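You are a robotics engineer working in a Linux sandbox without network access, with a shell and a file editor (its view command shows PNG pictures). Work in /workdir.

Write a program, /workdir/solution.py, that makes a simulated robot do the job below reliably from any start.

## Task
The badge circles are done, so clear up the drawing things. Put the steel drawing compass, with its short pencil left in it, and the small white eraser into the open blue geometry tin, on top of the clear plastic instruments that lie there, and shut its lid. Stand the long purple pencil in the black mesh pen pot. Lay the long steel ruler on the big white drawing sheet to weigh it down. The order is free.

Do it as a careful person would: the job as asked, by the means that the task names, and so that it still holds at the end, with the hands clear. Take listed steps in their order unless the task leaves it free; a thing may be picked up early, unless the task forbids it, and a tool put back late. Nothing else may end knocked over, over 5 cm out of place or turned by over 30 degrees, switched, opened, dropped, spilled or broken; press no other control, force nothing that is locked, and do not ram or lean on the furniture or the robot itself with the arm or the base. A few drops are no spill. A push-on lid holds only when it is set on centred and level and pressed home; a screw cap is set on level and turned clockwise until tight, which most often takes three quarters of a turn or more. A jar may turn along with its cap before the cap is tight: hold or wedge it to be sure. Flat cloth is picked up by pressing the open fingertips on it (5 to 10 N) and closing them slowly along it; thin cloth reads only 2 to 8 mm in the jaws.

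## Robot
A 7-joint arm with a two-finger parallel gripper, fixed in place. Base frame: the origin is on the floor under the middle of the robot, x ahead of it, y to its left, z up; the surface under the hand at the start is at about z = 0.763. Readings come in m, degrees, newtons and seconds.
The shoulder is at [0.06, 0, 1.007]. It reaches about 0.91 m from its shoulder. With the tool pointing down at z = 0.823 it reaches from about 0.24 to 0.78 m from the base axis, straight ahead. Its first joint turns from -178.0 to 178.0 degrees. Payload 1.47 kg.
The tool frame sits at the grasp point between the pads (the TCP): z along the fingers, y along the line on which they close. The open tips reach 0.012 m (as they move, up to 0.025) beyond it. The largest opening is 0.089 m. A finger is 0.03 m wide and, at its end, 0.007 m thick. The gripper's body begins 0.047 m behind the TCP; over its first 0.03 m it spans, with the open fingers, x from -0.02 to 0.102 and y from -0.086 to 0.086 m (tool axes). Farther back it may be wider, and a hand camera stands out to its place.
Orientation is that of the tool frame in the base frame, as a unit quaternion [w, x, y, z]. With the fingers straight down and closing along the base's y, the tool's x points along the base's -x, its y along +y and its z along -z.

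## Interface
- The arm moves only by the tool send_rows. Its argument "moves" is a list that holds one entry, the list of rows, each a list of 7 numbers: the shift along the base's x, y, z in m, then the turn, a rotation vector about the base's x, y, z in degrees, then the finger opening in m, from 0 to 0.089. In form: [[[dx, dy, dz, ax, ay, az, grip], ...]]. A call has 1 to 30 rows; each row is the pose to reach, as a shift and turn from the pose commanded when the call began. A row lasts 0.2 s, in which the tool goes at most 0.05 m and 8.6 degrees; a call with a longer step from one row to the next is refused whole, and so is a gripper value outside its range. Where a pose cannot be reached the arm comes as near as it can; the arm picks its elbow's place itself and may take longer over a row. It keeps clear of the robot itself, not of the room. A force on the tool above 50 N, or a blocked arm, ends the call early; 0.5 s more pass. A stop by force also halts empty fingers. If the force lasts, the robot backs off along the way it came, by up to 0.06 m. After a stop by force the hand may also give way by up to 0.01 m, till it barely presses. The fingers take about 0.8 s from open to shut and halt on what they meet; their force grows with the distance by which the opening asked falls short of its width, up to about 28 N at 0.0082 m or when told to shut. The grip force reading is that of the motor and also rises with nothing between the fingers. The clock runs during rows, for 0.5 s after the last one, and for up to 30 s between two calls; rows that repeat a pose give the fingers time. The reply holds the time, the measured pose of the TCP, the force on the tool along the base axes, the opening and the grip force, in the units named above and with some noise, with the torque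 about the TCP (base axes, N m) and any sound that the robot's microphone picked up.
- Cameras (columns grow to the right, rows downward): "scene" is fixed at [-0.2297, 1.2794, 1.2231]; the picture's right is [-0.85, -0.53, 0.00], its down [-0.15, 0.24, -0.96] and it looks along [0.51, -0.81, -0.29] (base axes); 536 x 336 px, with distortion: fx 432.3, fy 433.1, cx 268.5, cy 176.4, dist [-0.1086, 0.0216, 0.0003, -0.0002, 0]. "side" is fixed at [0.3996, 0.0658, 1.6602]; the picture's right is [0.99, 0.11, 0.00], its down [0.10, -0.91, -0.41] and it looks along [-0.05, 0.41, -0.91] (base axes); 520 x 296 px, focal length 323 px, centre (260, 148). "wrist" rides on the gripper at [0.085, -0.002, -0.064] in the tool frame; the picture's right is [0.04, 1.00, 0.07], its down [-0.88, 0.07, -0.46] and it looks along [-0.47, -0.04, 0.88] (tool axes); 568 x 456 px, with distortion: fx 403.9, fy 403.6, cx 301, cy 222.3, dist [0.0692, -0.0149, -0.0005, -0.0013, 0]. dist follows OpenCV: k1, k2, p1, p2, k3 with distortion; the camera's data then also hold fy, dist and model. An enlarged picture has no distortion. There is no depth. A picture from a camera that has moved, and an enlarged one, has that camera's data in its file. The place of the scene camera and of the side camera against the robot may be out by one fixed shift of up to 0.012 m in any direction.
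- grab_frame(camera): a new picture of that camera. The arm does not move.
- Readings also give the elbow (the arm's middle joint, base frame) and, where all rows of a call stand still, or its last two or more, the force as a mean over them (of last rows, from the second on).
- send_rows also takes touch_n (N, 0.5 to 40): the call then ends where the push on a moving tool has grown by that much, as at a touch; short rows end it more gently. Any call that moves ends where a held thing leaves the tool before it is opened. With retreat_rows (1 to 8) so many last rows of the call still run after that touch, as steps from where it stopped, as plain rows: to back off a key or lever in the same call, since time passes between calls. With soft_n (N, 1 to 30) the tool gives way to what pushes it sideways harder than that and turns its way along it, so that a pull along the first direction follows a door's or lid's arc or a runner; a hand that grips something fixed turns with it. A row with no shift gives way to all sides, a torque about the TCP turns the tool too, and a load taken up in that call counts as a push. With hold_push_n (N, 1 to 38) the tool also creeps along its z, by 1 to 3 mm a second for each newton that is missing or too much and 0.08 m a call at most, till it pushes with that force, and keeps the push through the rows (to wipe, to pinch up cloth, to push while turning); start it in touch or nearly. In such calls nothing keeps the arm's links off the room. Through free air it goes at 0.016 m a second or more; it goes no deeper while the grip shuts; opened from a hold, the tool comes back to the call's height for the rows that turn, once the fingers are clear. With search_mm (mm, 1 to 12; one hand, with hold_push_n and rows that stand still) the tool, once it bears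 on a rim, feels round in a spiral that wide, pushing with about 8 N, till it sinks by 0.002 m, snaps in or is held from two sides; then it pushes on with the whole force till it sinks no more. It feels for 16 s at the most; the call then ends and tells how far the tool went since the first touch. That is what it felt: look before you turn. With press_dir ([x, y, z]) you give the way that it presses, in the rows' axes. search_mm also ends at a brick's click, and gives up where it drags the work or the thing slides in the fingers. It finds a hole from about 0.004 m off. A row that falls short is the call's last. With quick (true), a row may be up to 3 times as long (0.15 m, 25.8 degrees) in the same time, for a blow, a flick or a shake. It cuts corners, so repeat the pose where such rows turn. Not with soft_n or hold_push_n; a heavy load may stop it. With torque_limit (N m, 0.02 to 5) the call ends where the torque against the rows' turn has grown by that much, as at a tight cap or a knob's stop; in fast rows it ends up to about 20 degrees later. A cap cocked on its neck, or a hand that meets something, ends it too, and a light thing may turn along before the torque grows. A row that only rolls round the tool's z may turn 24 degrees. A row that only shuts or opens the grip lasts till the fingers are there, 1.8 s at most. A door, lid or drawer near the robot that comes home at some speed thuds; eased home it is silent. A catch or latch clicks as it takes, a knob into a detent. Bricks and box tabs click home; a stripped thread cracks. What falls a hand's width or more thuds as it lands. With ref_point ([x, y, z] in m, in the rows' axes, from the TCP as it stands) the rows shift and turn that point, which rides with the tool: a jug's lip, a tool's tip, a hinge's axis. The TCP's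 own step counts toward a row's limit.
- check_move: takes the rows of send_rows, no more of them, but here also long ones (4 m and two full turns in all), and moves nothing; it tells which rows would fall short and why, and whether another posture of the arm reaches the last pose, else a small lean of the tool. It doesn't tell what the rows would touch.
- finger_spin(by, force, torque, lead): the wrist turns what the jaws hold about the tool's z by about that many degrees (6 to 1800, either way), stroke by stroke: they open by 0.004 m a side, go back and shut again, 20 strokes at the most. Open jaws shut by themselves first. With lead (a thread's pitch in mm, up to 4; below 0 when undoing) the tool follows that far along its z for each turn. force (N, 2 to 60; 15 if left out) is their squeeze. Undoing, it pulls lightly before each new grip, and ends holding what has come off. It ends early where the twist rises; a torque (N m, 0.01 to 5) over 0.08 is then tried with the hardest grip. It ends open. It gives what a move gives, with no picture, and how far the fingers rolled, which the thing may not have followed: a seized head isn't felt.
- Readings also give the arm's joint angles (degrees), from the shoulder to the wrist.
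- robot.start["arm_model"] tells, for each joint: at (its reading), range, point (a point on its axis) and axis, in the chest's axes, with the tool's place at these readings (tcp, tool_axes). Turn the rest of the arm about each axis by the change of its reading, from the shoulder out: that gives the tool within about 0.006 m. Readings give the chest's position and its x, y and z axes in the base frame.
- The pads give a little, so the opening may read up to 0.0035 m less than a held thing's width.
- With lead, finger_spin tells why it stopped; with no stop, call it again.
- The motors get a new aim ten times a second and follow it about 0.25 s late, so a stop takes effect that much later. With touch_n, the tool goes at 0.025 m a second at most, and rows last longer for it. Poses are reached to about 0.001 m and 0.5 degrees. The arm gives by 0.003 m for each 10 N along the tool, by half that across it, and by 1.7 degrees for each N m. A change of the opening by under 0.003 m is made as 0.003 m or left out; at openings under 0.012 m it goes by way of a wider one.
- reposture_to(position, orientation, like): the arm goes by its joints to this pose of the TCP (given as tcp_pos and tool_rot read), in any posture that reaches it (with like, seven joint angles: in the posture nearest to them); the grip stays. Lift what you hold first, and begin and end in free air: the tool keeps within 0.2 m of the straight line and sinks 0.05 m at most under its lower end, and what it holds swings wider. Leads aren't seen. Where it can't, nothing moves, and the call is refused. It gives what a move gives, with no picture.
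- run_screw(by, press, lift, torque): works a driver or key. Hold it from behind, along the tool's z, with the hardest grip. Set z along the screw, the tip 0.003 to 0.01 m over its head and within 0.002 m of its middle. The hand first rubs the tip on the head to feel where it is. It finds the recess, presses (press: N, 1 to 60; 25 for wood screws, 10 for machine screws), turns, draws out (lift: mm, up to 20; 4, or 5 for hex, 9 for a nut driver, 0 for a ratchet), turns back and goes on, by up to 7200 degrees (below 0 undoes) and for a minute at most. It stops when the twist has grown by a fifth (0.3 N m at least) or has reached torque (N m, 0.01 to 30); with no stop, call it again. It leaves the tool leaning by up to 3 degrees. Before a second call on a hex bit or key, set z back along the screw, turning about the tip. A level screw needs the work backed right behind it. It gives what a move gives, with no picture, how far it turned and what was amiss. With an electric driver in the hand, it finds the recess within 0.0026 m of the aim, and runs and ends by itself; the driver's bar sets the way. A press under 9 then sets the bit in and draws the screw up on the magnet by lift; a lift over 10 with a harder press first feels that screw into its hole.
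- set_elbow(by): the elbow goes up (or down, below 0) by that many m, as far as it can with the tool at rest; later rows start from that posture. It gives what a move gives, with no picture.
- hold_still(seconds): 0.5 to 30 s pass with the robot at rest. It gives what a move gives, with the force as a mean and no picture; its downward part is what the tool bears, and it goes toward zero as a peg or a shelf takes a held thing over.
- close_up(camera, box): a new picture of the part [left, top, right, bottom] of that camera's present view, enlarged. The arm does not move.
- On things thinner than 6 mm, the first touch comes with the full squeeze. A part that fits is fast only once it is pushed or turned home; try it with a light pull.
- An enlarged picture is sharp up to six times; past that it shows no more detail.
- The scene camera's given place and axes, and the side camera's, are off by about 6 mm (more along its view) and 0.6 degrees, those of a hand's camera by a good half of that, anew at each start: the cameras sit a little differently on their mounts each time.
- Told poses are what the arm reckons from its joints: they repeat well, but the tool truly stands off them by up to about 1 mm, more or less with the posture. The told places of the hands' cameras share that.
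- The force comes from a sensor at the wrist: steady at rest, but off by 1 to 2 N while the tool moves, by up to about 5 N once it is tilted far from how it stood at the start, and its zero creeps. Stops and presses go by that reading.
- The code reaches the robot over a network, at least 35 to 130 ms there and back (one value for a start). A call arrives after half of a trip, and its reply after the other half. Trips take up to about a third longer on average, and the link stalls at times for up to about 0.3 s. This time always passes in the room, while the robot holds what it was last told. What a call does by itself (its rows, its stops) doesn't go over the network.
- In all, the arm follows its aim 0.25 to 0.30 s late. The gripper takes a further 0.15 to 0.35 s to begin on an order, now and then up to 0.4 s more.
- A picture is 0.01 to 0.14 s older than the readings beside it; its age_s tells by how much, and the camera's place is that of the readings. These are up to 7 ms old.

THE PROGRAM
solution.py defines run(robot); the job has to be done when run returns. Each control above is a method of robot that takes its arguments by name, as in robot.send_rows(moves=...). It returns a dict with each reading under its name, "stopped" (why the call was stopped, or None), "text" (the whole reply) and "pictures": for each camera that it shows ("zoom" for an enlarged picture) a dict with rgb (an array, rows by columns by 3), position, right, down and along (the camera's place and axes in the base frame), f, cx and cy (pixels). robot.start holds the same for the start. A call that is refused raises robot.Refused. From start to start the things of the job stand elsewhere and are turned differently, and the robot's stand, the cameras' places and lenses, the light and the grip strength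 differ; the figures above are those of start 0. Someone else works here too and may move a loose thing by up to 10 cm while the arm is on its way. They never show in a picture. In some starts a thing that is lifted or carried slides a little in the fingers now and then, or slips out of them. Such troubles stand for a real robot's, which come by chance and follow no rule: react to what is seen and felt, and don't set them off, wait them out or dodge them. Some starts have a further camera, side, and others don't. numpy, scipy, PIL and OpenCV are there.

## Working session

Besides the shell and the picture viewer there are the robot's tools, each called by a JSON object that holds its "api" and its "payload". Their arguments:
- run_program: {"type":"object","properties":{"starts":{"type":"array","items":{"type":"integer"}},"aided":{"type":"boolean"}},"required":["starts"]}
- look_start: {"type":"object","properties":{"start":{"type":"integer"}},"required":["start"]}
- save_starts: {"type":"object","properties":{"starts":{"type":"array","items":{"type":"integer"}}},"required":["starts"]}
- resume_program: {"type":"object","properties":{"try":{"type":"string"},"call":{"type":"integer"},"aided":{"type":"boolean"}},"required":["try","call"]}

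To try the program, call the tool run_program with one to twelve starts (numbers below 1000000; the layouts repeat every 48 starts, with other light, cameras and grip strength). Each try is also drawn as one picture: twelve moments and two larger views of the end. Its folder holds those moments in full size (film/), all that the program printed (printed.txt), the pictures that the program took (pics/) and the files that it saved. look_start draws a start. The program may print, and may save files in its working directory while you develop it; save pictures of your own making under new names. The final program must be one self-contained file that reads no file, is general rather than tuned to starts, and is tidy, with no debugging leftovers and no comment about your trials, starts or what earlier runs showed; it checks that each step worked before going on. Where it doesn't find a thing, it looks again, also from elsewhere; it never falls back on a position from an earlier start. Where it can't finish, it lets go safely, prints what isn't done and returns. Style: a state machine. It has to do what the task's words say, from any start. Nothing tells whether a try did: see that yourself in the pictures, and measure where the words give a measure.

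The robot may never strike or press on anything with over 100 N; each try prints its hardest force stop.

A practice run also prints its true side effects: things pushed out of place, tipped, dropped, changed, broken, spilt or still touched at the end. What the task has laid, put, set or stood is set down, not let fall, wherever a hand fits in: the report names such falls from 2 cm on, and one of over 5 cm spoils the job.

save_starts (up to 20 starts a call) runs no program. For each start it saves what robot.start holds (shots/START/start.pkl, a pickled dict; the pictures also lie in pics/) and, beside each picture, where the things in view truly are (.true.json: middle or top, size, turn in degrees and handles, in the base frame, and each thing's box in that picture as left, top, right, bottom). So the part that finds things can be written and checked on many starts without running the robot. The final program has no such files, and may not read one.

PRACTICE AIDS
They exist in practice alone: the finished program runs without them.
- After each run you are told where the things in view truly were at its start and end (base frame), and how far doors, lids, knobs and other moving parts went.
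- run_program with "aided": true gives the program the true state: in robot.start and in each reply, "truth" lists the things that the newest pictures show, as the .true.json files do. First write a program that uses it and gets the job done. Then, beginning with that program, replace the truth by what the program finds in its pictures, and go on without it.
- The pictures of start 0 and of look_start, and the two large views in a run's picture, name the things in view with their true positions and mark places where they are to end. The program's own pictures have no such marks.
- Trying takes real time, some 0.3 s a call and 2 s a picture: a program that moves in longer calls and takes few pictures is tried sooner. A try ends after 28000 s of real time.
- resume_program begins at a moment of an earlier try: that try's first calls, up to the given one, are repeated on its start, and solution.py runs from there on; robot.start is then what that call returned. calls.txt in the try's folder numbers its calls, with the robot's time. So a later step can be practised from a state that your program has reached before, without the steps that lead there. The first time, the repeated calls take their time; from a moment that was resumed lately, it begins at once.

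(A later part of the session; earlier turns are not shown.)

{"api": "run_program", "payload": {"starts": [198,199,200,201,202,203,204,205,206,207,208,209], "aided": true}}

```text
start 198: the program ran to its end; ended at 2402 s after 1506 calls; force stops 0; side effects: ruler on the floor; ruler was dropped, not set down; steel ruler was let fall 68 cm into its place; picture: runs/041_start198/film.png
truly, at the start (base frame, m): drawing compass middle [0.492, 0.483, 0.766], turned -25.0 degrees; geometry tin inside top [0.457, 0.272, 0.763], turned 144.0 degrees; eraser middle [0.588, 0.393, 0.767], turned -117.0 degrees; geometry tin lid middle [0.427, 0.23, 0.83], turned to 97.3 degrees (shut 0.0, open 115.0); long pencil middle [0.25, 0.395, 0.764], turned 120.0 degrees; pen pot top [0.06, 0.511, 0.765], turned -38.0 degrees; steel ruler middle [0.203, 0.346, 0.761], turned -42.0 degrees; drawing sheet middle [0.332, 0.667, 0.761], its own corners [[0.151, 0.689, 0.761], [0.371, 0.49, 0.761], [0.512, 0.645, 0.761], [0.293, 0.845, 0.761]], 100% lying open; pen pot middle [0.06, 0.511, 0.81], turned -38.0 degrees; left table drawer middle [0.219, 0.524, 0.666], slid to 0.0 (shut 0.0, open 0.3)
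truly, at the end (base frame, m): drawing compass middle [0.443, 0.281, 0.769], turned -108.0 degrees; geometry tin inside top [0.458, 0.273, 0.763], turned 144.0 degrees; eraser middle [0.511, 0.238, 0.77], turned -125.0 degrees; geometry tin lid middle [0.46, 0.275, 0.783], turned to -0.0 degrees (shut 0.0, open 115.0); long pencil middle [0.048, 0.514, 0.832], turned -18.0 degrees; pen pot top [0.06, 0.511, 0.765], turned -38.0 degrees; steel ruler middle [0.132, 0.231, 0.001], turned -13.0 degrees; drawing sheet middle [0.332, 0.667, 0.761], its own corners [[0.151, 0.689, 0.761], [0.371, 0.49, 0.761], [0.512, 0.645, 0.761], [0.293, 0.845, 0.761]], 100% lying open; sketch pen middle [0.654, 0.587, 0.766], turned 51.0 degrees; pen cap middle [0.699, 0.552, 0.766], turned 51.0 degrees; sketch pen middle [0.676, 0.607, 0.766], turned 46.0 degrees; pen cap middle [0.718, 0.568, 0.766], turned 46.0 degrees; sketch pen middle [0.705, 0.634, 0.766], turned 50.0 degrees; pen cap middle [0.749, 0.598, 0.766], turned 50.0 degrees; glue cap middle [0.851, 0.511, 0.838], turned 15.0 degrees; compass needle leg middle [0.456, 0.298, 0.768], turned to 23.6 degrees (shut 6.0, open 90.0)
truly, parts that move: geometry tin lid turns from 0 (shut) to 115 (open) degrees: 97.3 at the start, -0 to 110.6 on the way, -0 at the end; left table drawer slides from 0 (shut) to 300 (open) mm: 0 at the start, 0 to 0 on the way, 0 at the end; right table drawer slides from 0 (shut) to 300 (open) mm: 0 at the start, 0 to 0 on the way, 0 at the end; compass head turns from 0 (shut) to 48 (open) degrees: 11.8 at the start, 11.8 to 11.8 on the way, 11.8 at the end; compass needle leg turns from 6 (shut) to 90 (open) degrees: 23.6 at the start, 23.6 to 23.6 on the way, 23.6 at the end; compass clamp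 nut turns from 0 (shut) to 180 (open) degrees: 0 at the start, 0 to 0 on the way, 0 at the end
[277 size_up_ruler] ruler: the ruler is not to be seen
[366 size_up_ruler] ruler: the ruler is not to be seen
[455 size_up_ruler] ruler: the ruler is not to be seen
[544 size_up_ruler] ruler: the ruler is not to be seen
[633 size_up_ruler] ruler: the ruler is not to be seen
[722 size_up_ruler] ruler: the ruler is not to be seen
[811 size_up_ruler] ruler: the ruler is not to be seen
[900 size_up_ruler] ruler: the ruler is not to be seen
[984 size_up_ruler] ruler: the ruler is not to be seen
[1068 size_up_ruler] ruler: the ruler is not to be seen
[1157 size_up_ruler] ruler: the ruler is not to be seen
[1242 size_up_ruler] ruler: the ruler is not to be seen
[1331 size_up_ruler] ruler: the ruler is not to be seen
[1415 size_up_ruler] ruler: the ruler is not to be seen
[1504 size_up_ruler] ruler: the ruler is not to be seen
[1506 withdraw] Not done: the ruler is not on the drawing sheet.

start 199: the program ran to its end; ended at 420 s after 241 calls; force stops 0; side effects: white sheet was pushed out of place; picture: runs/041_start199/film.png
truly, at the start (base frame, m): drawing compass middle [0.497, 0.504, 0.757], turned -39.0 degrees; geometry tin inside top [0.431, 0.297, 0.754], turned -172.0 degrees; eraser middle [0.642, 0.352, 0.758], turned 90.0 degrees; geometry tin lid middle [0.437, 0.25, 0.822], turned to 90.6 degrees (shut 0.0, open 115.0); long pencil middle [0.287, 0.434, 0.755], turned 94.0 degrees; pen pot top [0.012, 0.611, 0.756], turned -69.0 degrees; steel ruler middle [0.33, 0.196, 0.752], turned 139.0 degrees; drawing sheet middle [0.32, 0.665, 0.752], its own corners [[0.139, 0.681, 0.752], [0.365, 0.489, 0.752], [0.501, 0.649, 0.752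], [0.275, 0.841, 0.752]], 100% lying open; pen pot middle [0.012, 0.611, 0.801], turned -69.0 degrees; left table drawer middle [0.212, 0.518, 0.657], slid to 0.0 (shut 0.0, open 0.3); paper offcut middle [0.07, 0.804, 0.752], its own corners [[0.031, 0.801, 0.752], [0.104, 0.783, 0.752], [0.109, 0.807, 0.752], [0.037, 0.825, 0.752]], 100% lying open; set square middle [0.378, 0.289, 0.755], turned -172.0 degrees
truly, at the end (base frame, m): drawing compass middle [0.416, 0.294, 0.761], turned -65.0 degrees; geometry tin inside top [0.433, 0.3, 0.754], turned -172.0 degrees; eraser middle [0.494, 0.309, 0.761], turned 97.0 degrees; geometry tin lid middle [0.432, 0.303, 0.775], turned to -0.0 degrees (shut 0.0, open 115.0); long pencil middle [0.0, 0.613, 0.823], turned -10.0 degrees; pen pot top [0.012, 0.611, 0.756], turned -69.0 degrees; steel ruler middle [0.329, 0.75, 0.753], turned -165.0 degrees; drawing sheet middle [0.335, 0.736, 0.752], its own corners [[0.166, 0.668, 0.752], [0.455, 0.599, 0.752], [0.503, 0.804, 0.752], [0.214, 0.872, 0.752]], 100% lying open; pen pot middle [0.012, 0.611, 0.801], turned -69.0 degrees; paper offcut middle [0.141, 0.869, 0.752], its own corners [[0.125, 0.897, 0.752], [0.126, 0.839, 0.752], [0.157, 0.84, 0.752], [0.156, 0.898, 0.752]], 100% lying open; paper offcut middle [0.07, 0.804, 0.752], its own corners [[0.031, 0.801, 0.752], [0.104, 0.783, 0.752], [0.109, 0.807, 0.752], [0.037, 0.825, 0.752]], 100% lying open
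truly, parts that move: geometry tin lid turns from 0 (shut) to 115 (open) degrees: 90.6 at the start, -0 to 110 on the way, -0 at the end; left table drawer slides from 0 (shut) to 300 (open) mm: 0 at the start, 0 to 0 on the way, 0 at the end; compass head turns from 0 (shut) to 48 (open) degrees: 11.8 at the start, 11.8 to 11.8 on the way, 11.8 at the end; compass needle leg turns from 6 (shut) to 90 (open) degrees: 23.6 at the start, 23.6 to 23.6 on the way, 23.6 at the end; compass clamp nut turns from 0 (shut) to 180 (open) degrees: 0 at the start, 0 to 0 on the way, 0 at the end
[208 lay_ruler] ruler: the sheet is no longer where it was

start 200: the program ran to its end; ended at 429 s after 230 calls; force stops 0; side effects: none; picture: runs/041_start200/film.png
truly, at the start (base frame, m): drawing compass middle [0.64, 0.404, 0.757], turned -39.0 degrees; geometry tin inside top [0.571, 0.183, 0.754], turned 139.0 degrees; eraser middle [0.766, 0.24, 0.758], turned 107.0 degrees; geometry tin lid middle [0.532, 0.139, 0.82], turned to 104.6 degrees (shut 0.0, open 115.0); long pencil middle [0.463, 0.319, 0.756], turned -169.0 degrees; pen pot top [0.173, 0.531, 0.756], turned -127.0 degrees; steel ruler middle [0.407, 0.175, 0.752], turned -54.0 degrees; drawing sheet middle [0.503, 0.598, 0.752], its own corners [[0.329, 0.649, 0.752], [0.512, 0.416, 0.752], [0.677, 0.546, 0.752], [0.494, 0.779, 0.752]], 100% lying open; set square middle [0.531, 0.218, 0.755], turned 139.0 degrees; geometry tin middle [0.571, 0.183, 0.763], turned 139.0 degrees; compass head middle [0.601, 0.394, 0.758], turned to 11.8 degrees (shut 0.0, open 48.0); protractor middle [0.6, 0.157, 0.755], turned 141.0 degrees; compass needle leg middle [0.628, 0.423, 0.756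], turned to 23.6 degrees (shut 6.0, open 90.0); short pencil middle [0.658, 0.406, 0.758], turned 36.0 degrees; compass clamp nut middle [0.676, 0.409, 0.758], turned to 0.0 degrees (shut 0.0, open 180.0); pen pot middle [0.173, 0.531, 0.801], turned -127.0 degrees
truly, at the end (base frame, m): drawing compass middle [0.558, 0.193, 0.761], turned -113.0 degrees; geometry tin inside top [0.572, 0.183, 0.754], turned 139.0 degrees; eraser middle [0.621, 0.144, 0.761], turned 49.0 degrees; geometry tin lid middle [0.574, 0.186, 0.775], turned to -0.0 degrees (shut 0.0, open 115.0); long pencil middle [0.162, 0.541, 0.826], turned 149.0 degrees; pen pot top [0.173, 0.531, 0.756], turned -127.0 degrees; steel ruler middle [0.517, 0.597, 0.753], turned -80.0 degrees; drawing sheet middle [0.503, 0.598, 0.752], its own corners [[0.329, 0.652, 0.752], [0.51, 0.416, 0.752], [0.676, 0.544, 0.752], [0.495, 0.78, 0.752]], 100% lying open; pen pot middle [0.173, 0.531, 0.801], turned -127.0 degrees
truly, parts that move: geometry tin lid turns from 0 (shut) to 115 (open) degrees: 104.6 at the start, -0 to 109.7 on the way, -0 at the end; compass head turns from 0 (shut) to 48 (open) degrees: 11.8 at the start, 11.8 to 11.8 on the way, 11.8 at the end; compass needle leg turns from 6 (shut) to 90 (open) degrees: 23.6 at the start, 23.6 to 23.6 on the way, 23.6 at the end; compass clamp nut turns from 0 (shut) to 180 (open) degrees: 0 at the start, 0 to 0 on the way, 0 at the end
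[104 shut_lid] lid: the tin is no longer where it was

start 201: the program ran to its end; ended at 393 s after 221 calls; force stops 0; side effects: none; picture: runs/041_start201/film.png
truly, at the start (base frame, m): drawing compass middle [0.57, 0.451, 0.775], turned -37.0 degrees; geometry tin inside top [0.556, 0.174, 0.772], turned 133.0 degrees; eraser middle [0.734, 0.274, 0.776], turned 13.0 degrees; geometry tin lid middle [0.507, 0.128, 0.835], turned to 114.9 degrees (shut 0.0, open 115.0); long pencil middle [0.442, 0.361, 0.773], turned -19.0 degrees; pen pot top [0.191, 0.604, 0.774], turned 81.0 degrees; steel ruler middle [0.178, 0.462, 0.77], turned 123.0 degrees; drawing sheet middle [0.422, 0.637, 0.77], its own corners [[0.245, 0.674, 0.77], [0.446, 0.456, 0.77], [0.6, 0.599, 0.77], [0.399, 0.817, 0.77]], 100% lying open; geometry tin middle [0.556, 0.174, 0.781], turned 133.0 degrees; protractor middle [0.582, 0.146, 0.773], turned 135.0 degrees; set square middle [0.519, 0.213, 0.773], turned 133.0 degrees
truly, at the end (base frame, m): drawing compass middle [0.543, 0.186, 0.779], turned -119.0 degrees; geometry tin inside top [0.556, 0.175, 0.772], turned 133.0 degrees; eraser middle [0.601, 0.13, 0.779], turned 43.0 degrees; geometry tin lid middle [0.558, 0.177, 0.793], turned to -0.0 degrees (shut 0.0, open 115.0); long pencil middle [0.183, 0.613, 0.841], turned -35.0 degrees; pen pot top [0.191, 0.604, 0.774], turned 81.0 degrees; steel ruler middle [0.434, 0.639, 0.771], turned 106.0 degrees; drawing sheet middle [0.422, 0.636, 0.771], its own corners [[0.245, 0.674, 0.77], [0.446, 0.456, 0.772], [0.6, 0.598, 0.77], [0.398, 0.816, 0.772]], 100% lying open; pen pot middle [0.191, 0.604, 0.819], turned 81.0 degrees
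truly, parts that move: geometry tin lid turns from 0 (shut) to 115 (open) degrees: 114.9 at the start, -0 to 115 on the way, -0 at the end; compass head turns from 0 (shut) to 48 (open) degrees: 11.8 at the start, 11.8 to 11.8 on the way, 11.8 at the end; compass needle leg turns from 6 (shut) to 90 (open) degrees: 23.6 at the start, 23.6 to 23.6 on the way, 23.6 at the end; compass clamp nut turns from 0 (shut) to 180 (open) degrees: 0 at the start, 0 to 0 on the way, 0 at the end
[95 shut_lid] lid: the tin is no longer where it was

start 202: the program ran to its end; ended at 414 s after 235 calls; force stops 0; side effects: none; picture: runs/041_start202/film.png
truly, at the start (base frame, m): drawing compass middle [0.566, 0.385, 0.772], turned -30.0 degrees; geometry tin inside top [0.528, 0.143, 0.769], turned 97.0 degrees; eraser middle [0.765, 0.235, 0.773], turned 76.0 degrees; geometry tin lid middle [0.479, 0.137, 0.837], turned to 93.5 degrees (shut 0.0, open 115.0); long pencil middle [0.405, 0.347, 0.77], turned -89.0 degrees; pen pot top [0.198, 0.561, 0.771], turned -48.0 degrees; steel ruler middle [0.283, 0.24, 0.767], turned -54.0 degrees; drawing sheet middle [0.414, 0.595, 0.767], its own corners [[0.238, 0.64, 0.767], [0.431, 0.414, 0.767], [0.59, 0.551, 0.767], [0.397, 0.776, 0.767]], 100% lying open; protractor middle [0.533, 0.105, 0.769], turned 99.0 degrees; geometry tin middle [0.528, 0.143, 0.778], turned 97.0 degrees; set square middle [0.521, 0.196, 0.769], turned 97.0 degrees
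truly, at the end (base frame, m): drawing compass middle [0.539, 0.126, 0.775], turned 25.0 degrees; geometry tin inside top [0.528, 0.142, 0.769], turned 97.0 degrees; eraser middle [0.523, 0.204, 0.776], turned -173.0 degrees; geometry tin lid middle [0.531, 0.142, 0.789], turned to -0.0 degrees (shut 0.0, open 115.0); long pencil middle [0.179, 0.575, 0.848], turned 147.0 degrees; pen pot top [0.198, 0.561, 0.771], turned -48.0 degrees; steel ruler middle [0.419, 0.61, 0.767], turned -24.0 degrees; drawing sheet middle [0.413, 0.593, 0.767], its own corners [[0.236, 0.635, 0.767], [0.433, 0.412, 0.767], [0.59, 0.551, 0.767], [0.394, 0.774, 0.767]], 100% lying open; pen pot middle [0.198, 0.561, 0.816], turned -48.0 degrees
truly, parts that move: geometry tin lid turns from 0 (shut) to 115 (open) degrees: 93.5 at the start, -0 to 110.6 on the way, -0 at the end; compass head turns from 0 (shut) to 48 (open) degrees: 11.8 at the start, 11.8 to 11.8 on the way, 11.8 at the end; compass needle leg turns from 6 (shut) to 90 (open) degrees: 23.6 at the start, 23.6 to 23.6 on the way, 23.6 at the end; compass clamp nut turns from 0 (shut) to 180 (open) degrees: 0 at the start, 0 to 0 on the way, 0 at the end; glue stick knob turns from 0 (shut) to 180 (open) degrees: -0 at the start, -0 to -0 on the way, -0 at the end; stapler arm turns from 0 (shut) to 6 (open) degrees: -0 at the start, -0 to -0 on the way, -0 at the end

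start 203: the program ran to its end; ended at 405 s after 230 calls; force stops 0; side effects: none; picture: runs/041_start203/film.png
truly, at the start (base frame, m): drawing compass middle [0.535, 0.459, 0.761], turned -31.0 degrees; geometry tin inside top [0.557, 0.242, 0.758], turned 140.0 degrees; eraser middle [0.671, 0.282, 0.762], turned -139.0 degrees; geometry tin lid middle [0.524, 0.203, 0.826], turned to 95.4 degrees (shut 0.0, open 115.0); long pencil middle [0.391, 0.348, 0.76], turned -102.0 degrees; pen pot top [0.096, 0.569, 0.76], turned 86.0 degrees; steel ruler middle [0.301, 0.287, 0.756], turned -50.0 degrees; drawing sheet middle [0.383, 0.642, 0.756], its own corners [[0.203, 0.669, 0.756], [0.418, 0.464, 0.756], [0.563, 0.616, 0.756], [0.348, 0.821, 0.756]], 100% lying open; geometry tin middle [0.557, 0.242, 0.767], turned 140.0 degrees; protractor middle [0.587, 0.217, 0.759], turned 142.0 degrees; set square middle [0.516, 0.276, 0.759], turned 140.0 degrees; compass head middle [0.498, 0.443, 0.762], turned to 11.8 degrees (shut 0.0, open 48.0)
truly, at the end (base frame, m): geometry tin inside top [0.558, 0.242, 0.758], turned 140.0 degrees; eraser middle [0.608, 0.204, 0.765], turned -130.0 degrees; geometry tin lid middle [0.56, 0.245, 0.779], turned to -0.0 degrees (shut 0.0, open 115.0); long pencil middle [0.083, 0.577, 0.83], turned 156.0 degrees; pen pot top [0.096, 0.569, 0.76], turned 86.0 degrees; steel ruler middle [0.4, 0.645, 0.757], turned -70.0 degrees; drawing sheet middle [0.381, 0.642, 0.756], its own corners [[0.202, 0.671, 0.756], [0.414, 0.463, 0.756], [0.561, 0.613, 0.756], [0.349, 0.821, 0.756]], 100% lying open; pen pot middle [0.096, 0.569, 0.805], turned 86.0 degrees
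truly, parts that move: geometry tin lid turns from 0 (shut) to 115 (open) degrees: 95.4 at the start, -0 to 110.7 on the way, -0 at the end; compass head turns from 0 (shut) to 48 (open) degrees: 11.8 at the start, 11.8 to 11.8 on the way, 11.8 at the end; right table drawer slides from 0 (shut) to 300 (open) mm: 0 at the start, 0 to 0 on the way, 0 at the end; compass needle leg turns from 6 (shut) to 90 (open) degrees: 23.6 at the start, 23.6 to 23.6 on the way, 23.6 at the end; compass clamp nut turns from 0 (shut) to 180 (open) degrees: 0 at the start, 0 to 0 on the way, 0 at the end; left table drawer slides from 0 (shut) to 300 (open) mm: 0 at the start, 0 to 0 on the way, 0 at the end

start 204: the program ran to its end; ended at 421 s after 229 calls; force stops 0; side effects: none; picture: runs/041_start204/film.png
truly, at the start (base frame, m): drawing compass middle [0.571, 0.381, 0.76], turned -56.0 degrees; geometry tin inside top [0.512, 0.133, 0.756], turned 141.0 degrees; eraser middle [0.694, 0.259, 0.76], turned 177.0 degrees; geometry tin lid middle [0.471, 0.082, 0.82], turned to 113.2 degrees (shut 0.0, open 115.0); long pencil middle [0.346, 0.352, 0.758], turned 46.0 degrees; pen pot top [0.178, 0.385, 0.758], turned -67.0 degrees; steel ruler middle [0.398, 0.088, 0.755], turned -58.0 degrees; drawing sheet middle [0.415, 0.582, 0.754], its own corners [[0.238, 0.622, 0.754], [0.436, 0.401, 0.754], [0.592, 0.541, 0.754], [0.394, 0.762, 0.754]], 100% lying open; set square middle [0.471, 0.166, 0.757], turned 141.0 degrees; geometry tin middle [0.512, 0.133, 0.765], turned 141.0 degrees; protractor middle [0.542, 0.108, 0.757], turned 143.0 degrees; compass head middle [0.531, 0.383, 0.76], turned to 11.8 degrees (shut 0.0, open 48.0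); short pencil middle [0.588, 0.377, 0.76], turned 20.0 degrees; compass needle leg middle [0.565, 0.402, 0.758], turned to 23.6 degrees (shut 6.0, open 90.0); compass clamp nut middle [0.606, 0.375, 0.76], turned to 0.0 degrees (shut 0.0, open 180.0); pen pot middle [0.178, 0.385, 0.803], turned -67.0 degrees
truly, at the end (base frame, m): drawing compass middle [0.5, 0.144, 0.763], turned -112.0 degrees; geometry tin inside top [0.514, 0.135, 0.756], turned 140.0 degrees; eraser middle [0.564, 0.095, 0.764], turned -129.0 degrees; geometry tin lid middle [0.516, 0.137, 0.777], turned to -0.0 degrees (shut 0.0, open 115.0); long pencil middle [0.169, 0.392, 0.825], turned -37.0 degrees; pen pot top [0.178, 0.385, 0.758], turned -67.0 degrees; steel ruler middle [0.419, 0.598, 0.755], turned -21.0 degrees; drawing sheet middle [0.415, 0.582, 0.755], its own corners [[0.238, 0.622, 0.754], [0.437, 0.402, 0.754], [0.593, 0.542, 0.755], [0.394, 0.763, 0.754]], 100% lying open; pen pot middle [0.178, 0.385, 0.803], turned -67.0 degrees
truly, parts that move: geometry tin lid turns from 0 (shut) to 115 (open) degrees: 113.2 at the start, -0 to 113.3 on the way, -0 at the end; compass head turns from 0 (shut) to 48 (open) degrees: 11.8 at the start, 11.8 to 11.8 on the way, 11.8 at the end; compass needle leg turns from 6 (shut) to 90 (open) degrees: 23.6 at the start, 23.6 to 23.6 on the way, 23.6 at the end; compass clamp nut turns from 0 (shut) to 180 (open) degrees: 0 at the start, 0 to 0 on the way, 0 at the end; left table drawer slides from 0 (shut) to 300 (open) mm: 0 at the start, 0 to 0 on the way, 0 at the end; right table drawer slides from 0 (shut) to 300 (open) mm: 0 at the start, 0 to 0 on the way, 0 at the end

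start 205: the program ran to its end; ended at 417 s after 232 calls; force stops 0; side effects: none; picture: runs/041_start205/film.png
truly, at the start (base frame, m): drawing compass middle [0.491, 0.516, 0.765], turned -58.0 degrees; geometry tin inside top [0.471, 0.265, 0.762], turned 138.0 degrees; eraser middle [0.637, 0.3, 0.766], turned 143.0 degrees; geometry tin lid middle [0.434, 0.225, 0.829], turned to 100.0 degrees (shut 0.0, open 115.0); long pencil middle [0.33, 0.381, 0.763], turned -166.0 degrees; pen pot top [0.066, 0.625, 0.764], turned 162.0 degrees; steel ruler middle [0.24, 0.31, 0.76], turned -43.0 degrees; drawing sheet middle [0.324, 0.685, 0.76], its own corners [[0.143, 0.706, 0.76], [0.364, 0.508, 0.76], [0.504, 0.664, 0.76], [0.284, 0.862, 0.76]], 100% lying open; protractor middle [0.5, 0.239, 0.763], turned 140.0 degrees; geometry tin middle [0.471, 0.265, 0.771], turned 138.0 degrees; set square middle [0.431, 0.301, 0.763], turned 138.0 degrees; large paper disc middle [0.742, 0.246, 0.76], its own corners [[0.702, 0.243, 0.76], [0.745, 0.206, 0.76], [0.781, 0.249, 0.76], [0.739, 0.286, 0.76]], 100% lying open; right table drawer middle [0.684, 0.139, 0.665], slid to 0.0 (shut 0.0, open 0.3)
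truly, at the end (base frame, m): drawing compass middle [0.456, 0.276, 0.769], turned -115.0 degrees; geometry tin inside top [0.471, 0.266, 0.762], turned 138.0 degrees; eraser middle [0.519, 0.227, 0.769], turned -132.0 degrees; geometry tin lid middle [0.473, 0.268, 0.783], turned to -0.0 degrees (shut 0.0, open 115.0); long pencil middle [0.052, 0.63, 0.833], turned 159.0 degrees; pen pot top [0.066, 0.625, 0.764], turned 162.0 degrees; steel ruler middle [0.339, 0.688, 0.761], turned -69.0 degrees; drawing sheet middle [0.324, 0.685, 0.76], its own corners [[0.143, 0.707, 0.76], [0.363, 0.507, 0.76], [0.504, 0.663, 0.76], [0.284, 0.862, 0.76]], 100% lying open; pen pot middle [0.066, 0.625, 0.809], turned 162.0 degrees
truly, parts that move: geometry tin lid turns from 0 (shut) to 115 (open) degrees: 100 at the start, -0 to 109.9 on the way, -0 at the end; right table drawer slides from 0 (shut) to 300 (open) mm: 0 at the start, 0 to 0 on the way, 0 at the end; compass head turns from 0 (shut) to 48 (open) degrees: 11.8 at the start, 11.8 to 11.8 on the way, 11.8 at the end; compass needle leg turns from 6 (shut) to 90 (open) degrees: 23.6 at the start, 23.6 to 23.6 on the way, 23.6 at the end; compass clamp nut turns from 0 (shut) to 180 (open) degrees: 0 at the start, 0 to 0 on the way, 0 at the end; left table drawer slides from 0 (shut) to 300 (open) mm: 0 at the start, 0 to 0 on the way, 0 at the end

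start 206: the program ran to its end; ended at 406 s after 226 calls; force stops 0; side effects: none; picture: runs/041_start206/film.png
truly, at the start (base frame, m): drawing compass middle [0.615, 0.406, 0.768], turned -69.0 degrees; geometry tin inside top [0.51, 0.211, 0.765], turned 130.0 degrees; eraser middle [0.747, 0.234, 0.769], turned 129.0 degrees; geometry tin lid middle [0.47, 0.177, 0.832], turned to 96.8 degrees (shut 0.0, open 115.0); long pencil middle [0.395, 0.317, 0.766], turned -122.0 degrees; pen pot top [0.216, 0.594, 0.767], turned 166.0 degrees; steel ruler middle [0.319, 0.243, 0.763], turned -51.0 degrees; drawing sheet middle [0.477, 0.594, 0.763], its own corners [[0.302, 0.643, 0.763], [0.489, 0.412, 0.763], [0.652, 0.544, 0.763], [0.466, 0.775, 0.763]], 100% lying open; set square middle [0.477, 0.251, 0.765], turned 130.0 degrees; geometry tin middle [0.51, 0.211, 0.774], turned 130.0 degrees; protractor middle [0.535, 0.181, 0.765], turned 132.0 degrees; compass head middle [0.576, 0.416, 0.768], turned to 11.8 degrees (shut 0.0, open 48.0); left table drawer middle [0.344, 0.47, 0.668], slid to 0.0 (shut 0.0, open 0.3); pen pot middle [0.216, 0.594, 0.812], turned 166.0 degrees; short pencil middle [0.631, 0.398, 0.768], turned 6.0 degrees; compass needle leg middle [0.614, 0.427, 0.766], turned to 23.6 degrees (shut 6.0, open 90.0)
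truly, at the end (base frame, m): drawing compass middle [0.499, 0.223, 0.771], turned -122.0 degrees; geometry tin inside top [0.511, 0.211, 0.765], turned 130.0 degrees; eraser middle [0.553, 0.163, 0.772], turned 40.0 degrees; geometry tin lid middle [0.513, 0.213, 0.785], turned to -0.0 degrees (shut 0.0, open 115.0); long pencil middle [0.205, 0.605, 0.837], turned 141.0 degrees; pen pot top [0.216, 0.595, 0.767], turned 166.0 degrees; steel ruler middle [0.477, 0.592, 0.764], turned -83.0 degrees; drawing sheet middle [0.477, 0.593, 0.763], its own corners [[0.302, 0.644, 0.763], [0.487, 0.412, 0.763], [0.652, 0.542, 0.763], [0.467, 0.775, 0.763]], 100% lying open; pen pot middle [0.216, 0.595, 0.812], turned 166.0 degrees; compass head middle [0.484, 0.26, 0.772], turned to 11.8 degrees (shut 0.0, open 48.0); set square middle [0.477, 0.252, 0.765], turned 130.0 degrees
truly, parts that move: geometry tin lid turns from 0 (shut) to 115 (open) degrees: 96.8 at the start, -0 to 110.9 on the way, -0 at the end; compass head turns from 0 (shut) to 48 (open) degrees: 11.8 at the start, 11.8 to 11.8 on the way, 11.8 at the end; left table drawer slides from 0 (shut) to 300 (open) mm: 0 at the start, 0 to 0 on the way, 0 at the end; compass needle leg turns from 6 (shut) to 90 (open) degrees: 23.6 at the start, 23.6 to 23.6 on the way, 23.6 at the end; right table drawer slides from 0 (shut) to 300 (open) mm: 0 at the start, 0 to 0 on the way, 0 at the end; compass clamp nut turns from 0 (shut) to 180 (open) degrees: 0 at the start, 0 to 0 on the way, 0 at the end
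[220 lay_ruler] ruler: the arm was stopped in row 20: the held thing left the tool; the commanded pose is now the measured one

start 207: the program ran to its end; ended at 387 s after 222 calls; force stops 0; side effects: none; picture: runs/041_start207/film.png
truly, at the start (base frame, m): drawing compass middle [0.584, 0.468, 0.768], turned -30.0 degrees; geometry tin inside top [0.521, 0.263, 0.765], turned 158.0 degrees; eraser middle [0.758, 0.292, 0.769], turned -82.0 degrees; geometry tin lid middle [0.501, 0.212, 0.832], turned to 100.0 degrees (shut 0.0, open 115.0); long pencil middle [0.343, 0.447, 0.766], turned 68.0 degrees; pen pot top [0.086, 0.549, 0.767], turned -4.0 degrees; steel ruler middle [0.252, 0.348, 0.763], turned -59.0 degrees; drawing sheet middle [0.435, 0.657, 0.763], its own corners [[0.258, 0.698, 0.763], [0.457, 0.477, 0.763], [0.613, 0.617, 0.763], [0.414, 0.838, 0.763]], 100% lying open; pen pot middle [0.086, 0.549, 0.812], turned -4.0 degrees; left table drawer middle [0.309, 0.527, 0.668], slid to 0.0 (shut 0.0, open 0.3)
truly, at the end (base frame, m): drawing compass middle [0.505, 0.266, 0.771], turned -94.0 degrees; geometry tin inside top [0.52, 0.264, 0.765], turned 158.0 degrees; eraser middle [0.58, 0.241, 0.772], turned -111.0 degrees; geometry tin lid middle [0.522, 0.267, 0.785], turned to -0.0 degrees (shut 0.0, open 115.0); long pencil middle [0.075, 0.554, 0.834], turned -26.0 degrees; pen pot top [0.086, 0.549, 0.767], turned -4.0 degrees; steel ruler middle [0.449, 0.659, 0.763], turned -76.0 degrees; drawing sheet middle [0.435, 0.657, 0.763], its own corners [[0.258, 0.697, 0.763], [0.457, 0.477, 0.763], [0.613, 0.617, 0.763], [0.414, 0.838, 0.763]], 100% lying open; pen pot middle [0.086, 0.549,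 0.812], turned -4.0 degrees
truly, parts that move: geometry tin lid turns from 0 (shut) to 115 (open) degrees: 100 at the start, -0 to 110.6 on the way, -0 at the end; left table drawer slides from 0 (shut) to 300 (open) mm: 0 at the start, 0 to 0 on the way, 0 at the end; compass head turns from 0 (shut) to 48 (open) degrees: 11.8 at the start, 11.8 to 11.8 on the way, 11.8 at the end; compass needle leg turns from 6 (shut) to 90 (open) degrees: 23.6 at the start, 23.6 to 23.6 on the way, 23.6 at the end; compass clamp nut turns from 0 (shut) to 180 (open) degrees: 0 at the start, 0 to 0 on the way, 0 at the end; glue stick knob turns from 0 (shut) to 180 (open) degrees: -0 at the start, -0 to -0 on the way, -0 at the end

start 208: the program ran to its end; ended at 409 s after 227 calls; force stops 0; side effects: none; picture: runs/041_start208/film.png
truly, at the start (base frame, m): drawing compass middle [0.536, 0.493, 0.761], turned -37.0 degrees; geometry tin inside top [0.489, 0.261, 0.758], turned -168.0 degrees; eraser middle [0.703, 0.378, 0.762], turned -178.0 degrees; geometry tin lid middle [0.502, 0.201, 0.823], turned to 108.3 degrees (shut 0.0, open 115.0); long pencil middle [0.334, 0.414, 0.759], turned -45.0 degrees; pen pot top [0.098, 0.571, 0.76], turned -42.0 degrees; steel ruler middle [0.102, 0.384, 0.756], turned -42.0 degrees; drawing sheet middle [0.351, 0.657, 0.756], its own corners [[0.17, 0.672, 0.756], [0.398, 0.481, 0.756], [0.533, 0.642, 0.756], [0.305, 0.833, 0.756]], 100% lying open; pen pot middle [0.098, 0.571, 0.805], turned -42.0 degrees
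truly, at the end (base frame, m): drawing compass middle [0.474, 0.256, 0.764], turned -60.0 degrees; geometry tin inside top [0.489, 0.262, 0.758], turned -168.0 degrees; eraser middle [0.551, 0.276, 0.765], turned -78.0 degrees; geometry tin lid middle [0.489, 0.265, 0.778], turned to -0.0 degrees (shut 0.0, open 115.0); long pencil middle [0.076, 0.581, 0.837], turned 156.0 degrees; pen pot top [0.098, 0.571, 0.76], turned -42.0 degrees; steel ruler middle [0.366, 0.66, 0.756], turned -66.0 degrees; drawing sheet middle [0.351, 0.657, 0.756], its own corners [[0.17, 0.672, 0.756], [0.398, 0.481, 0.756], [0.533, 0.642, 0.756], [0.305, 0.833, 0.756]], 100% lying open; pen pot middle [0.098, 0.571, 0.805], turned -42.0 degrees
truly, parts that move: geometry tin lid turns from 0 (shut) to 115 (open) degrees: 108.3 at the start, -0 to 108.3 on the way, -0 at the end; compass head turns from 0 (shut) to 48 (open) degrees: 11.8 at the start, 11.8 to 11.8 on the way, 11.8 at the end; compass needle leg turns from 6 (shut) to 90 (open) degrees: 23.6 at the start, 23.6 to 23.6 on the way, 23.6 at the end; compass clamp nut turns from 0 (shut) to 180 (open) degrees: 0 at the start, 0 to 0 on the way, 0 at the end; glue stick knob turns from 0 (shut) to 180 (open) degrees: -0 at the start, -0 to -0 on the way, -0 at the end

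start 209: the program ran to its end; ended at 418 s after 241 calls; force stops 0; side effects: none; picture: runs/041_start209/film.png
truly, at the start (base frame, m): drawing compass middle [0.585, 0.501, 0.765], turned -39.0 degrees; geometry tin inside top [0.538, 0.161, 0.762], turned 89.0 degrees; eraser middle [0.754, 0.395, 0.766], turned -83.0 degrees; geometry tin lid middle [0.492, 0.162, 0.83], turned to 89.1 degrees (shut 0.0, open 115.0); long pencil middle [0.371, 0.448, 0.763], turned 47.0 degrees; pen pot top [0.253, 0.542, 0.764], turned 35.0 degrees; steel ruler middle [0.265, 0.357, 0.76], turned 141.0 degrees; drawing sheet middle [0.411, 0.685, 0.76], its own corners [[0.231, 0.709, 0.76], [0.448, 0.507, 0.76], [0.591, 0.66, 0.76], [0.373, 0.863, 0.76]], 100% lying open; protractor middle [0.537, 0.122, 0.762], turned 91.0 degrees; geometry tin middle [0.538, 0.161, 0.771], turned 89.0 degrees; set square middle [0.539, 0.214, 0.762], turned 89.0 degrees
truly, at the end (base frame, m): drawing compass middle [0.546, 0.145, 0.769], turned 18.0 degrees; geometry tin inside top [0.539, 0.161, 0.762], turned 89.0 degrees; eraser middle [0.541, 0.225, 0.769], turned -2.0 degrees; geometry tin lid middle [0.542, 0.161, 0.782], turned to -0.0 degrees (shut 0.0, open 115.0); long pencil middle [0.245, 0.551, 0.831], turned -41.0 degrees; pen pot top [0.253, 0.542, 0.764], turned 35.0 degrees; steel ruler middle [0.414, 0.7, 0.761], turned 161.0 degrees; drawing sheet middle [0.411, 0.685, 0.76], its own corners [[0.231, 0.709, 0.76], [0.448, 0.507, 0.76], [0.591, 0.661, 0.76], [0.374, 0.863, 0.76]], 100% lying open; pen pot middle [0.253, 0.542, 0.809], turned 35.0 degrees
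truly, parts that move: geometry tin lid turns from 0 (shut) to 115 (open) degrees: 89.1 at the start, -0 to 110.6 on the way, -0 at the end; compass head turns from 0 (shut) to 48 (open) degrees: 11.8 at the start, 11.8 to 11.8 on the way, 11.8 at the end; compass needle leg turns from 6 (shut) to 90 (open) degrees: 23.6 at the start, 23.6 to 23.6 on the way, 23.6 at the end; compass clamp nut turns from 0 (shut) to 180 (open) degrees: 0 at the start, 0 to 0 on the way, 0 at the end; left table drawer slides from 0 (shut) to 300 (open) mm: 0 at the start, 0 to 0 on the way, 0 at the end
[110 shut_lid] lid: the tin is no longer where it was
```

```bash
cd /workdir; grep -n 'STATE look_at_sheet' runs/041_start198/log.txt | head -3; awk '/STATE look_at_sheet/{f=1} f' runs/041_start198/log.txt | head -70 | cut -c1-250
```

```text
189:[149 288s] STATE look_at_sheet ruler
227:[190 355s] STATE look_at_sheet ruler
317:[278 493s] STATE look_at_sheet ruler
[149 288s] STATE look_at_sheet ruler
[149 288s]  overview sheet at [0.3319 0.6668] yaw 138 err 0.5mm -0d score 0.89 seen 1.00
[150 292s]    . reposture_to 0  [0.3043, 0.5971, 1.1034] w 0.0884 f [0.2, -0.2, -0.4]   q [66, 12, 2, 91, 0, 50, 0]  
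[151 293s]    . send_rows 3  [0.3027, 0.5978, 1.1053] w 0.0884 f [0.1, -0.1, -0.3]   q [66, 12, 2, 90, -1, 50, 0]  
[152 294s]    . send_rows 2  [0.303, 0.5977, 1.1051] w 0.0884 f [0.1, 0.0, -0.3]   q [66, 12, 2, 90, 0, 50, 0]  
[153 294s]  seek look_at_sheet sheet at [0.3324 0.6666] yaw 138 err 0.9mm -0d score 0.92 seen 1.00
[153 294s] STATE size_up_ruler ruler
[153 294s]  overview ruler at [0.2021 0.3458] yaw 138 err 0.9mm 0d score 0.79 seen 1.00
[154 300s]    . send_rows 14  [0.203, 0.3199, 1.0853] w 0.0884 f [0.3, 0.0, -0.2]   q [65, -46, 1, 144, 0, 56, 0]  
[155 301s]    . send_rows 2  [0.2032, 0.3202, 1.0853] w 0.0884 f [0.4, 0.0, -0.2]   q [65, -46, 1, 144, 0, 56, 0]  
[156 301s]  seek size_up_ruler ruler at [0.2021 0.3457] yaw 138 err 0.9mm 0d score 0.85 seen 1.00
[156 301s] STATE slide_ruler ruler
[157 305s]    . send_rows 12  [0.0182, 0.3724, 1.2145] w 0.0884 f [0.2, 0.3, -0.5]   q [82, -38, 8, 119, 9, 71, -7]  
[158 306s]    . send_rows 2  [0.0186, 0.3723, 1.2144] w 0.0884 f [0.2, 0.3, -0.5]   q [82, -38, 8, 119, 9, 71, -7]  
[160 309s]    . send_rows 11  [0.223, 0.3378, 1.2144] w 0.0884 f [0.2, 0.0, -0.4]   q [66, -37, -1, 119, -1, 70, 0]  
[161 310s]    . send_rows 2  [0.2227, 0.3379, 1.2144] w 0.0884 f [0.3, 0.0, -0.3]   q [66, -37, -1, 119, -1, 70, 0]  
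[163 313s]    . send_rows 11  [0.3773, 0.1999, 1.2138] w 0.0884 f [0.4, 0.3, -0.3]   q [50, -38, -10, 119, -11, 71, 9]  
[164 315s]    . reposture_to 0  [0.377, 0.2004, 1.2137] w 0.0884 f [0.3, -0.3, -0.4]   q [32, -37, 0, 119, 0, 70, 0]  
[165 316s]    . send_rows 2  [0.3769, 0.2002, 1.2139] w 0.0884 f [0.3, -0.1, -0.3]   q [32, -37, 0, 119, 0, 70, 0]  
[167 319s]    . send_rows 11  [0.4349, 0.0016, 1.2143] w 0.0884 f [0.1, 0.1, -0.1]   q [16, -38, -9, 119, -9, 71, 8]  
[168 320s]    . send_rows 2  [0.4349, 0.0018, 1.2144] w 0.0884 f [0.2, 0.3, -0.2]   q [16, -38, -9, 119, -9, 71, 8]  
[170 324s]    . send_rows 19  [0.1901, 0.3171, 1.0909] w 0.0884 f [0.4, 0.0, -0.5]   q [52, -45, 11, 140, 10, 64, -9]  
[171 326s]    . reposture_to 0  [0.1902, 0.3168, 1.0908] w 0.0884 f [0.6, -0.1, -0.6]   q [66, -44, 1, 140, 2, 63, -2]  
[172 327s]    . send_rows 2  [0.1901, 0.3167, 1.091] w 0.0884 f [0.5, -0.1, -0.4]   q [66, -44, 1, 140, 2, 63, -2]  
[174 327s]    unreachable would fall short: row 3 (row 3: the arm would meet the robot's body; short by 0.011 m and 7.0 degrees; another posture of the arm reaches the last pos
[175 327s]    unreachable would fall short: row 3 (row 3: the arm would meet the robot's body; short by 0.014 m and 9.0 degrees; another posture of the arm reaches the last pos
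[177 327s]    unreachable would fall short: row 3, 4, 5 (row 3: the arm would meet the robot's body; short by 0.024 m and 15.0 degrees; no clear posture reaches the last pose f
[181 332s]    . send_rows 1  [0.1901, 0.3168, 1.0909] w 0.0 f [0.6, -0.1, -0.5]   q [66, -44, 1, 140, 2, 63, -2]  
[182 335s]    . send_rows 13  [0.2022, 0.3457, 0.8209] w 0.0 f [0.1, 0.0, -0.5]   q [65, -3, 3, 148, 0, 36, -3]  
[183 336s]    . send_rows 2  [0.2021, 0.3455, 0.821] w 0.0 f [0.2, 0.0, -0.5]   q [65, -3, 3, 148, 0, 36, -3]  
[184 336s]  confirm ruler at [0.204  0.3481] yaw 138 err 78.7mm 0d score 0.51 seen 0.68 known off 79
[185 338s]    . send_rows 7 5 [0.2023, 0.3459, 0.7967] w 0.0 f [0.3, 0.2, -0.8]   q [64, 1, 3, 148, -1, 31, -2]  
[186 342s]    . send_rows 25 3 [0.2025, 0.3466, 0.7857] w 0.0 f [0.3, 0.2, 0.1]   q [64, 3, 4, 148, -1, 29, -2] stopped in row 13: the force on the tool changed by as much as was ask 
[187 342s]    . send_rows 1  [0.2026, 0.3471, 0.7855] w 0.0 f [-1.1, -3.1, 10.9]   q [64, 3, 4, 148, -1, 28, -2]  
[188 349s]    . send_rows 30  [0.2382, 0.3442, 0.7857] w 0.0 f [-3.9, -0.6, 10.2]   q [62, 5, 0, 146, 0, 29, 33]  
[189 354s]    . send_rows 19  [0.1978, 0.3187, 0.7856] w 0.0 f [2.7, 2.1, 8.0]   q [65, -2, 2, 154, 0, 27, 62]  
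[190 355s]    . send_rows 5  [0.1953, 0.3151, 0.8212] w 0.0 f [0.5, 0.4, -0.5]   q [64, -9, 2, 154, 0, 35, 62]  
[190 355s] STATE choose ruler
[190 355s] STATE look_at_sheet ruler
[191 355s] MOVED steel ruler [-0.043  0.017 -0.562] now [0.132, 0.231, 0.001] tcp [0.3036, 0.5972, 1.1039] last seen at call 190
[191 361s]    . send_rows 19  [0.3036, 0.5972, 1.1039] w 0.0889 f [0.4, 0.1, -0.2]   q [70, 12, -2, 90, 0, 50, 0]  ['heard: thud']
[192 362s]    . send_rows 2  [0.3038, 0.5969, 1.1036] w 0.0889 f [0.2, 0.1, -0.2]   q [70, 12, -2, 90, 0, 50, 0]  
[193 362s]  seek look_at_sheet sheet at [0.3322 0.6663] yaw 138 err 1.1mm -0d score 0.92 seen 1.00
[193 362s] STATE size_up_ruler ruler
[194 366s]    . send_rows 14  [0.2126, 0.3153, 1.0858] w 0.0889 f [0.5, 0.2, -0.4]   q [67, -46, -2, 144, -2, 57, 1]  
[195 367s]    . send_rows 2  [0.2126, 0.3156, 1.0859] w 0.0889 f [0.4, 0.3, -0.4]   q [67, -46, -2, 144, -2, 57, 1]  
[196 367s]  seek size_up_ruler ruler at [0.0871 0.3824] yaw 91 err 158.0mm -76d score 0.19 seen 1.00
[197 370s]    . send_rows 5  [0.164, 0.3345, 1.0871] w 0.0889 f [0.4, -0.2, -0.6]   q [71, -46, 1, 144, 1, 57, -1]  
[198 371s]    . send_rows 2  [0.1644, 0.3344, 1.0871] w 0.0889 f [0.4, 0.0, -0.6]   q [71, -46, 1, 144, 1, 57, -1]  
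[199 371s]  seek size_up_ruler ruler at [0.0869 0.3834] yaw 91 err 158.9mm -76d score 0.22 seen 1.00
[200 374s]    . send_rows 7  [0.2563, 0.2912, 1.0855] w 0.0889 f [0.2, 0.1, -0.5]   q [61, -47, -4, 145, -5, 55, 4]  
[201 375s]    . send_rows 2  [0.2561, 0.2913, 1.0854] w 0.0889 f [0.3, 0.1, -0.5]   q [61, -47, -4, 145, -5, 55, 4]  
[202 375s]  seek size_up_ruler ruler at [0.2986 0.2765] yaw 27 err 172.7mm 40d score 0.22 seen 1.00
[203 380s]    . send_rows 15  [0.1145, 0.5425, 1.2136] w 0.0889 f [0.7, 0.1, -0.2]   q [74, -6, 9, 93, 1, 65, -1]  
[204 381s]    . send_rows 2  [0.1146, 0.5421, 1.2136] w 0.0889 f [0.5, 0.1, -0.5]   q [74, -6, 9, 93, 2, 65, -1]  
[206 384s]    . send_rows 12  [0.3385, 0.4688, 1.2142] w 0.0889 f [0.4, 0.1, -0.5]   q [60, -6, -1, 93, 0, 65, 0]  
[207 385s]    . send_rows 2  [0.3382, 0.469, 1.2142] w 0.0889 f [0.3, 0.1, -0.6]   q [60, -6, -1, 93, 0, 65, 0]  
[209 388s]    . send_rows 12  [0.5108, 0.3069, 1.2141] w 0.0889 f [0.2, 0.3, -0.5]   q [47, -6, -11, 93, -2, 64, 1]  
[210 390s]    . send_rows 2  [0.5106, 0.3072, 1.2141] w 0.0889 f [0.2, 0.4, -0.6]   q [47, -6, -11, 93, -2, 64, 1]  
[212 393s]    . send_rows 12  [0.5979, 0.0877, 1.2142] w 0.0889 f [0.1, 0.3, -0.5]   q [33, -7, -22, 94, -4, 64, 2]  
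[213 394s]    . reposture_to 0  [0.5979, 0.0881, 1.2144] w 0.0889 f [0.1, 0.4, -0.4]   q [10, -6, -1, 93, 0, 65, 0]  
[214 395s]    . send_rows 2  [0.5979, 0.0881, 1.2143] w 0.0889 f [0.2, 0.3, -0.3]   q [11, -6, -1, 93, 0, 65, 0]  
[215 395s]  overview ruler at [0.2768 0.5916] yaw 138 err 388.5mm -29d score 0.25 seen 1.00
[216 404s]    . send_rows 25  [0.2508, 0.5212, 1.0839] w 0.0889 f [0.3, -0.1, -0.6]   q [39, -7, 30, 115, 6, 43, -4]  
[217 405s]    . reposture_to 0  [0.2512, 0.521, 1.0838] w 0.0889 f [0.1, 0.0, -0.7]   q [67, -6, 3, 115, 1, 43, 0]  
[218 406s]    . send_rows 2  [0.2513, 0.5209, 1.0842] w 0.0889 f [0.1, 0.0, -0.6]   q [67, -6, 3, 115, 1, 43, 0]  
[219 406s]  seek size_up_ruler ruler at [0.262  0.6049] yaw 138 err 395.9mm -29d score 0.27 seen 1.00
[220 409s]    . send_rows 5  [0.2007, 0.5395, 1.0839] w 0.0889 f [0.2, 0.2, -0.7]   q [69, -5, 6, 114, 1, 43, -1]  
[221 410s]    . send_rows 2  [0.201, 0.5394, 1.084] w 0.0889 f [0.3, 0.1, -0.7]   q [69, -5, 6, 114, 1, 43, -1]  
[222 410s]  seek size_up_ruler ruler at [0.2623 0.6048] yaw 138 err 395.9mm -29d score 0.28 seen 1.00
```

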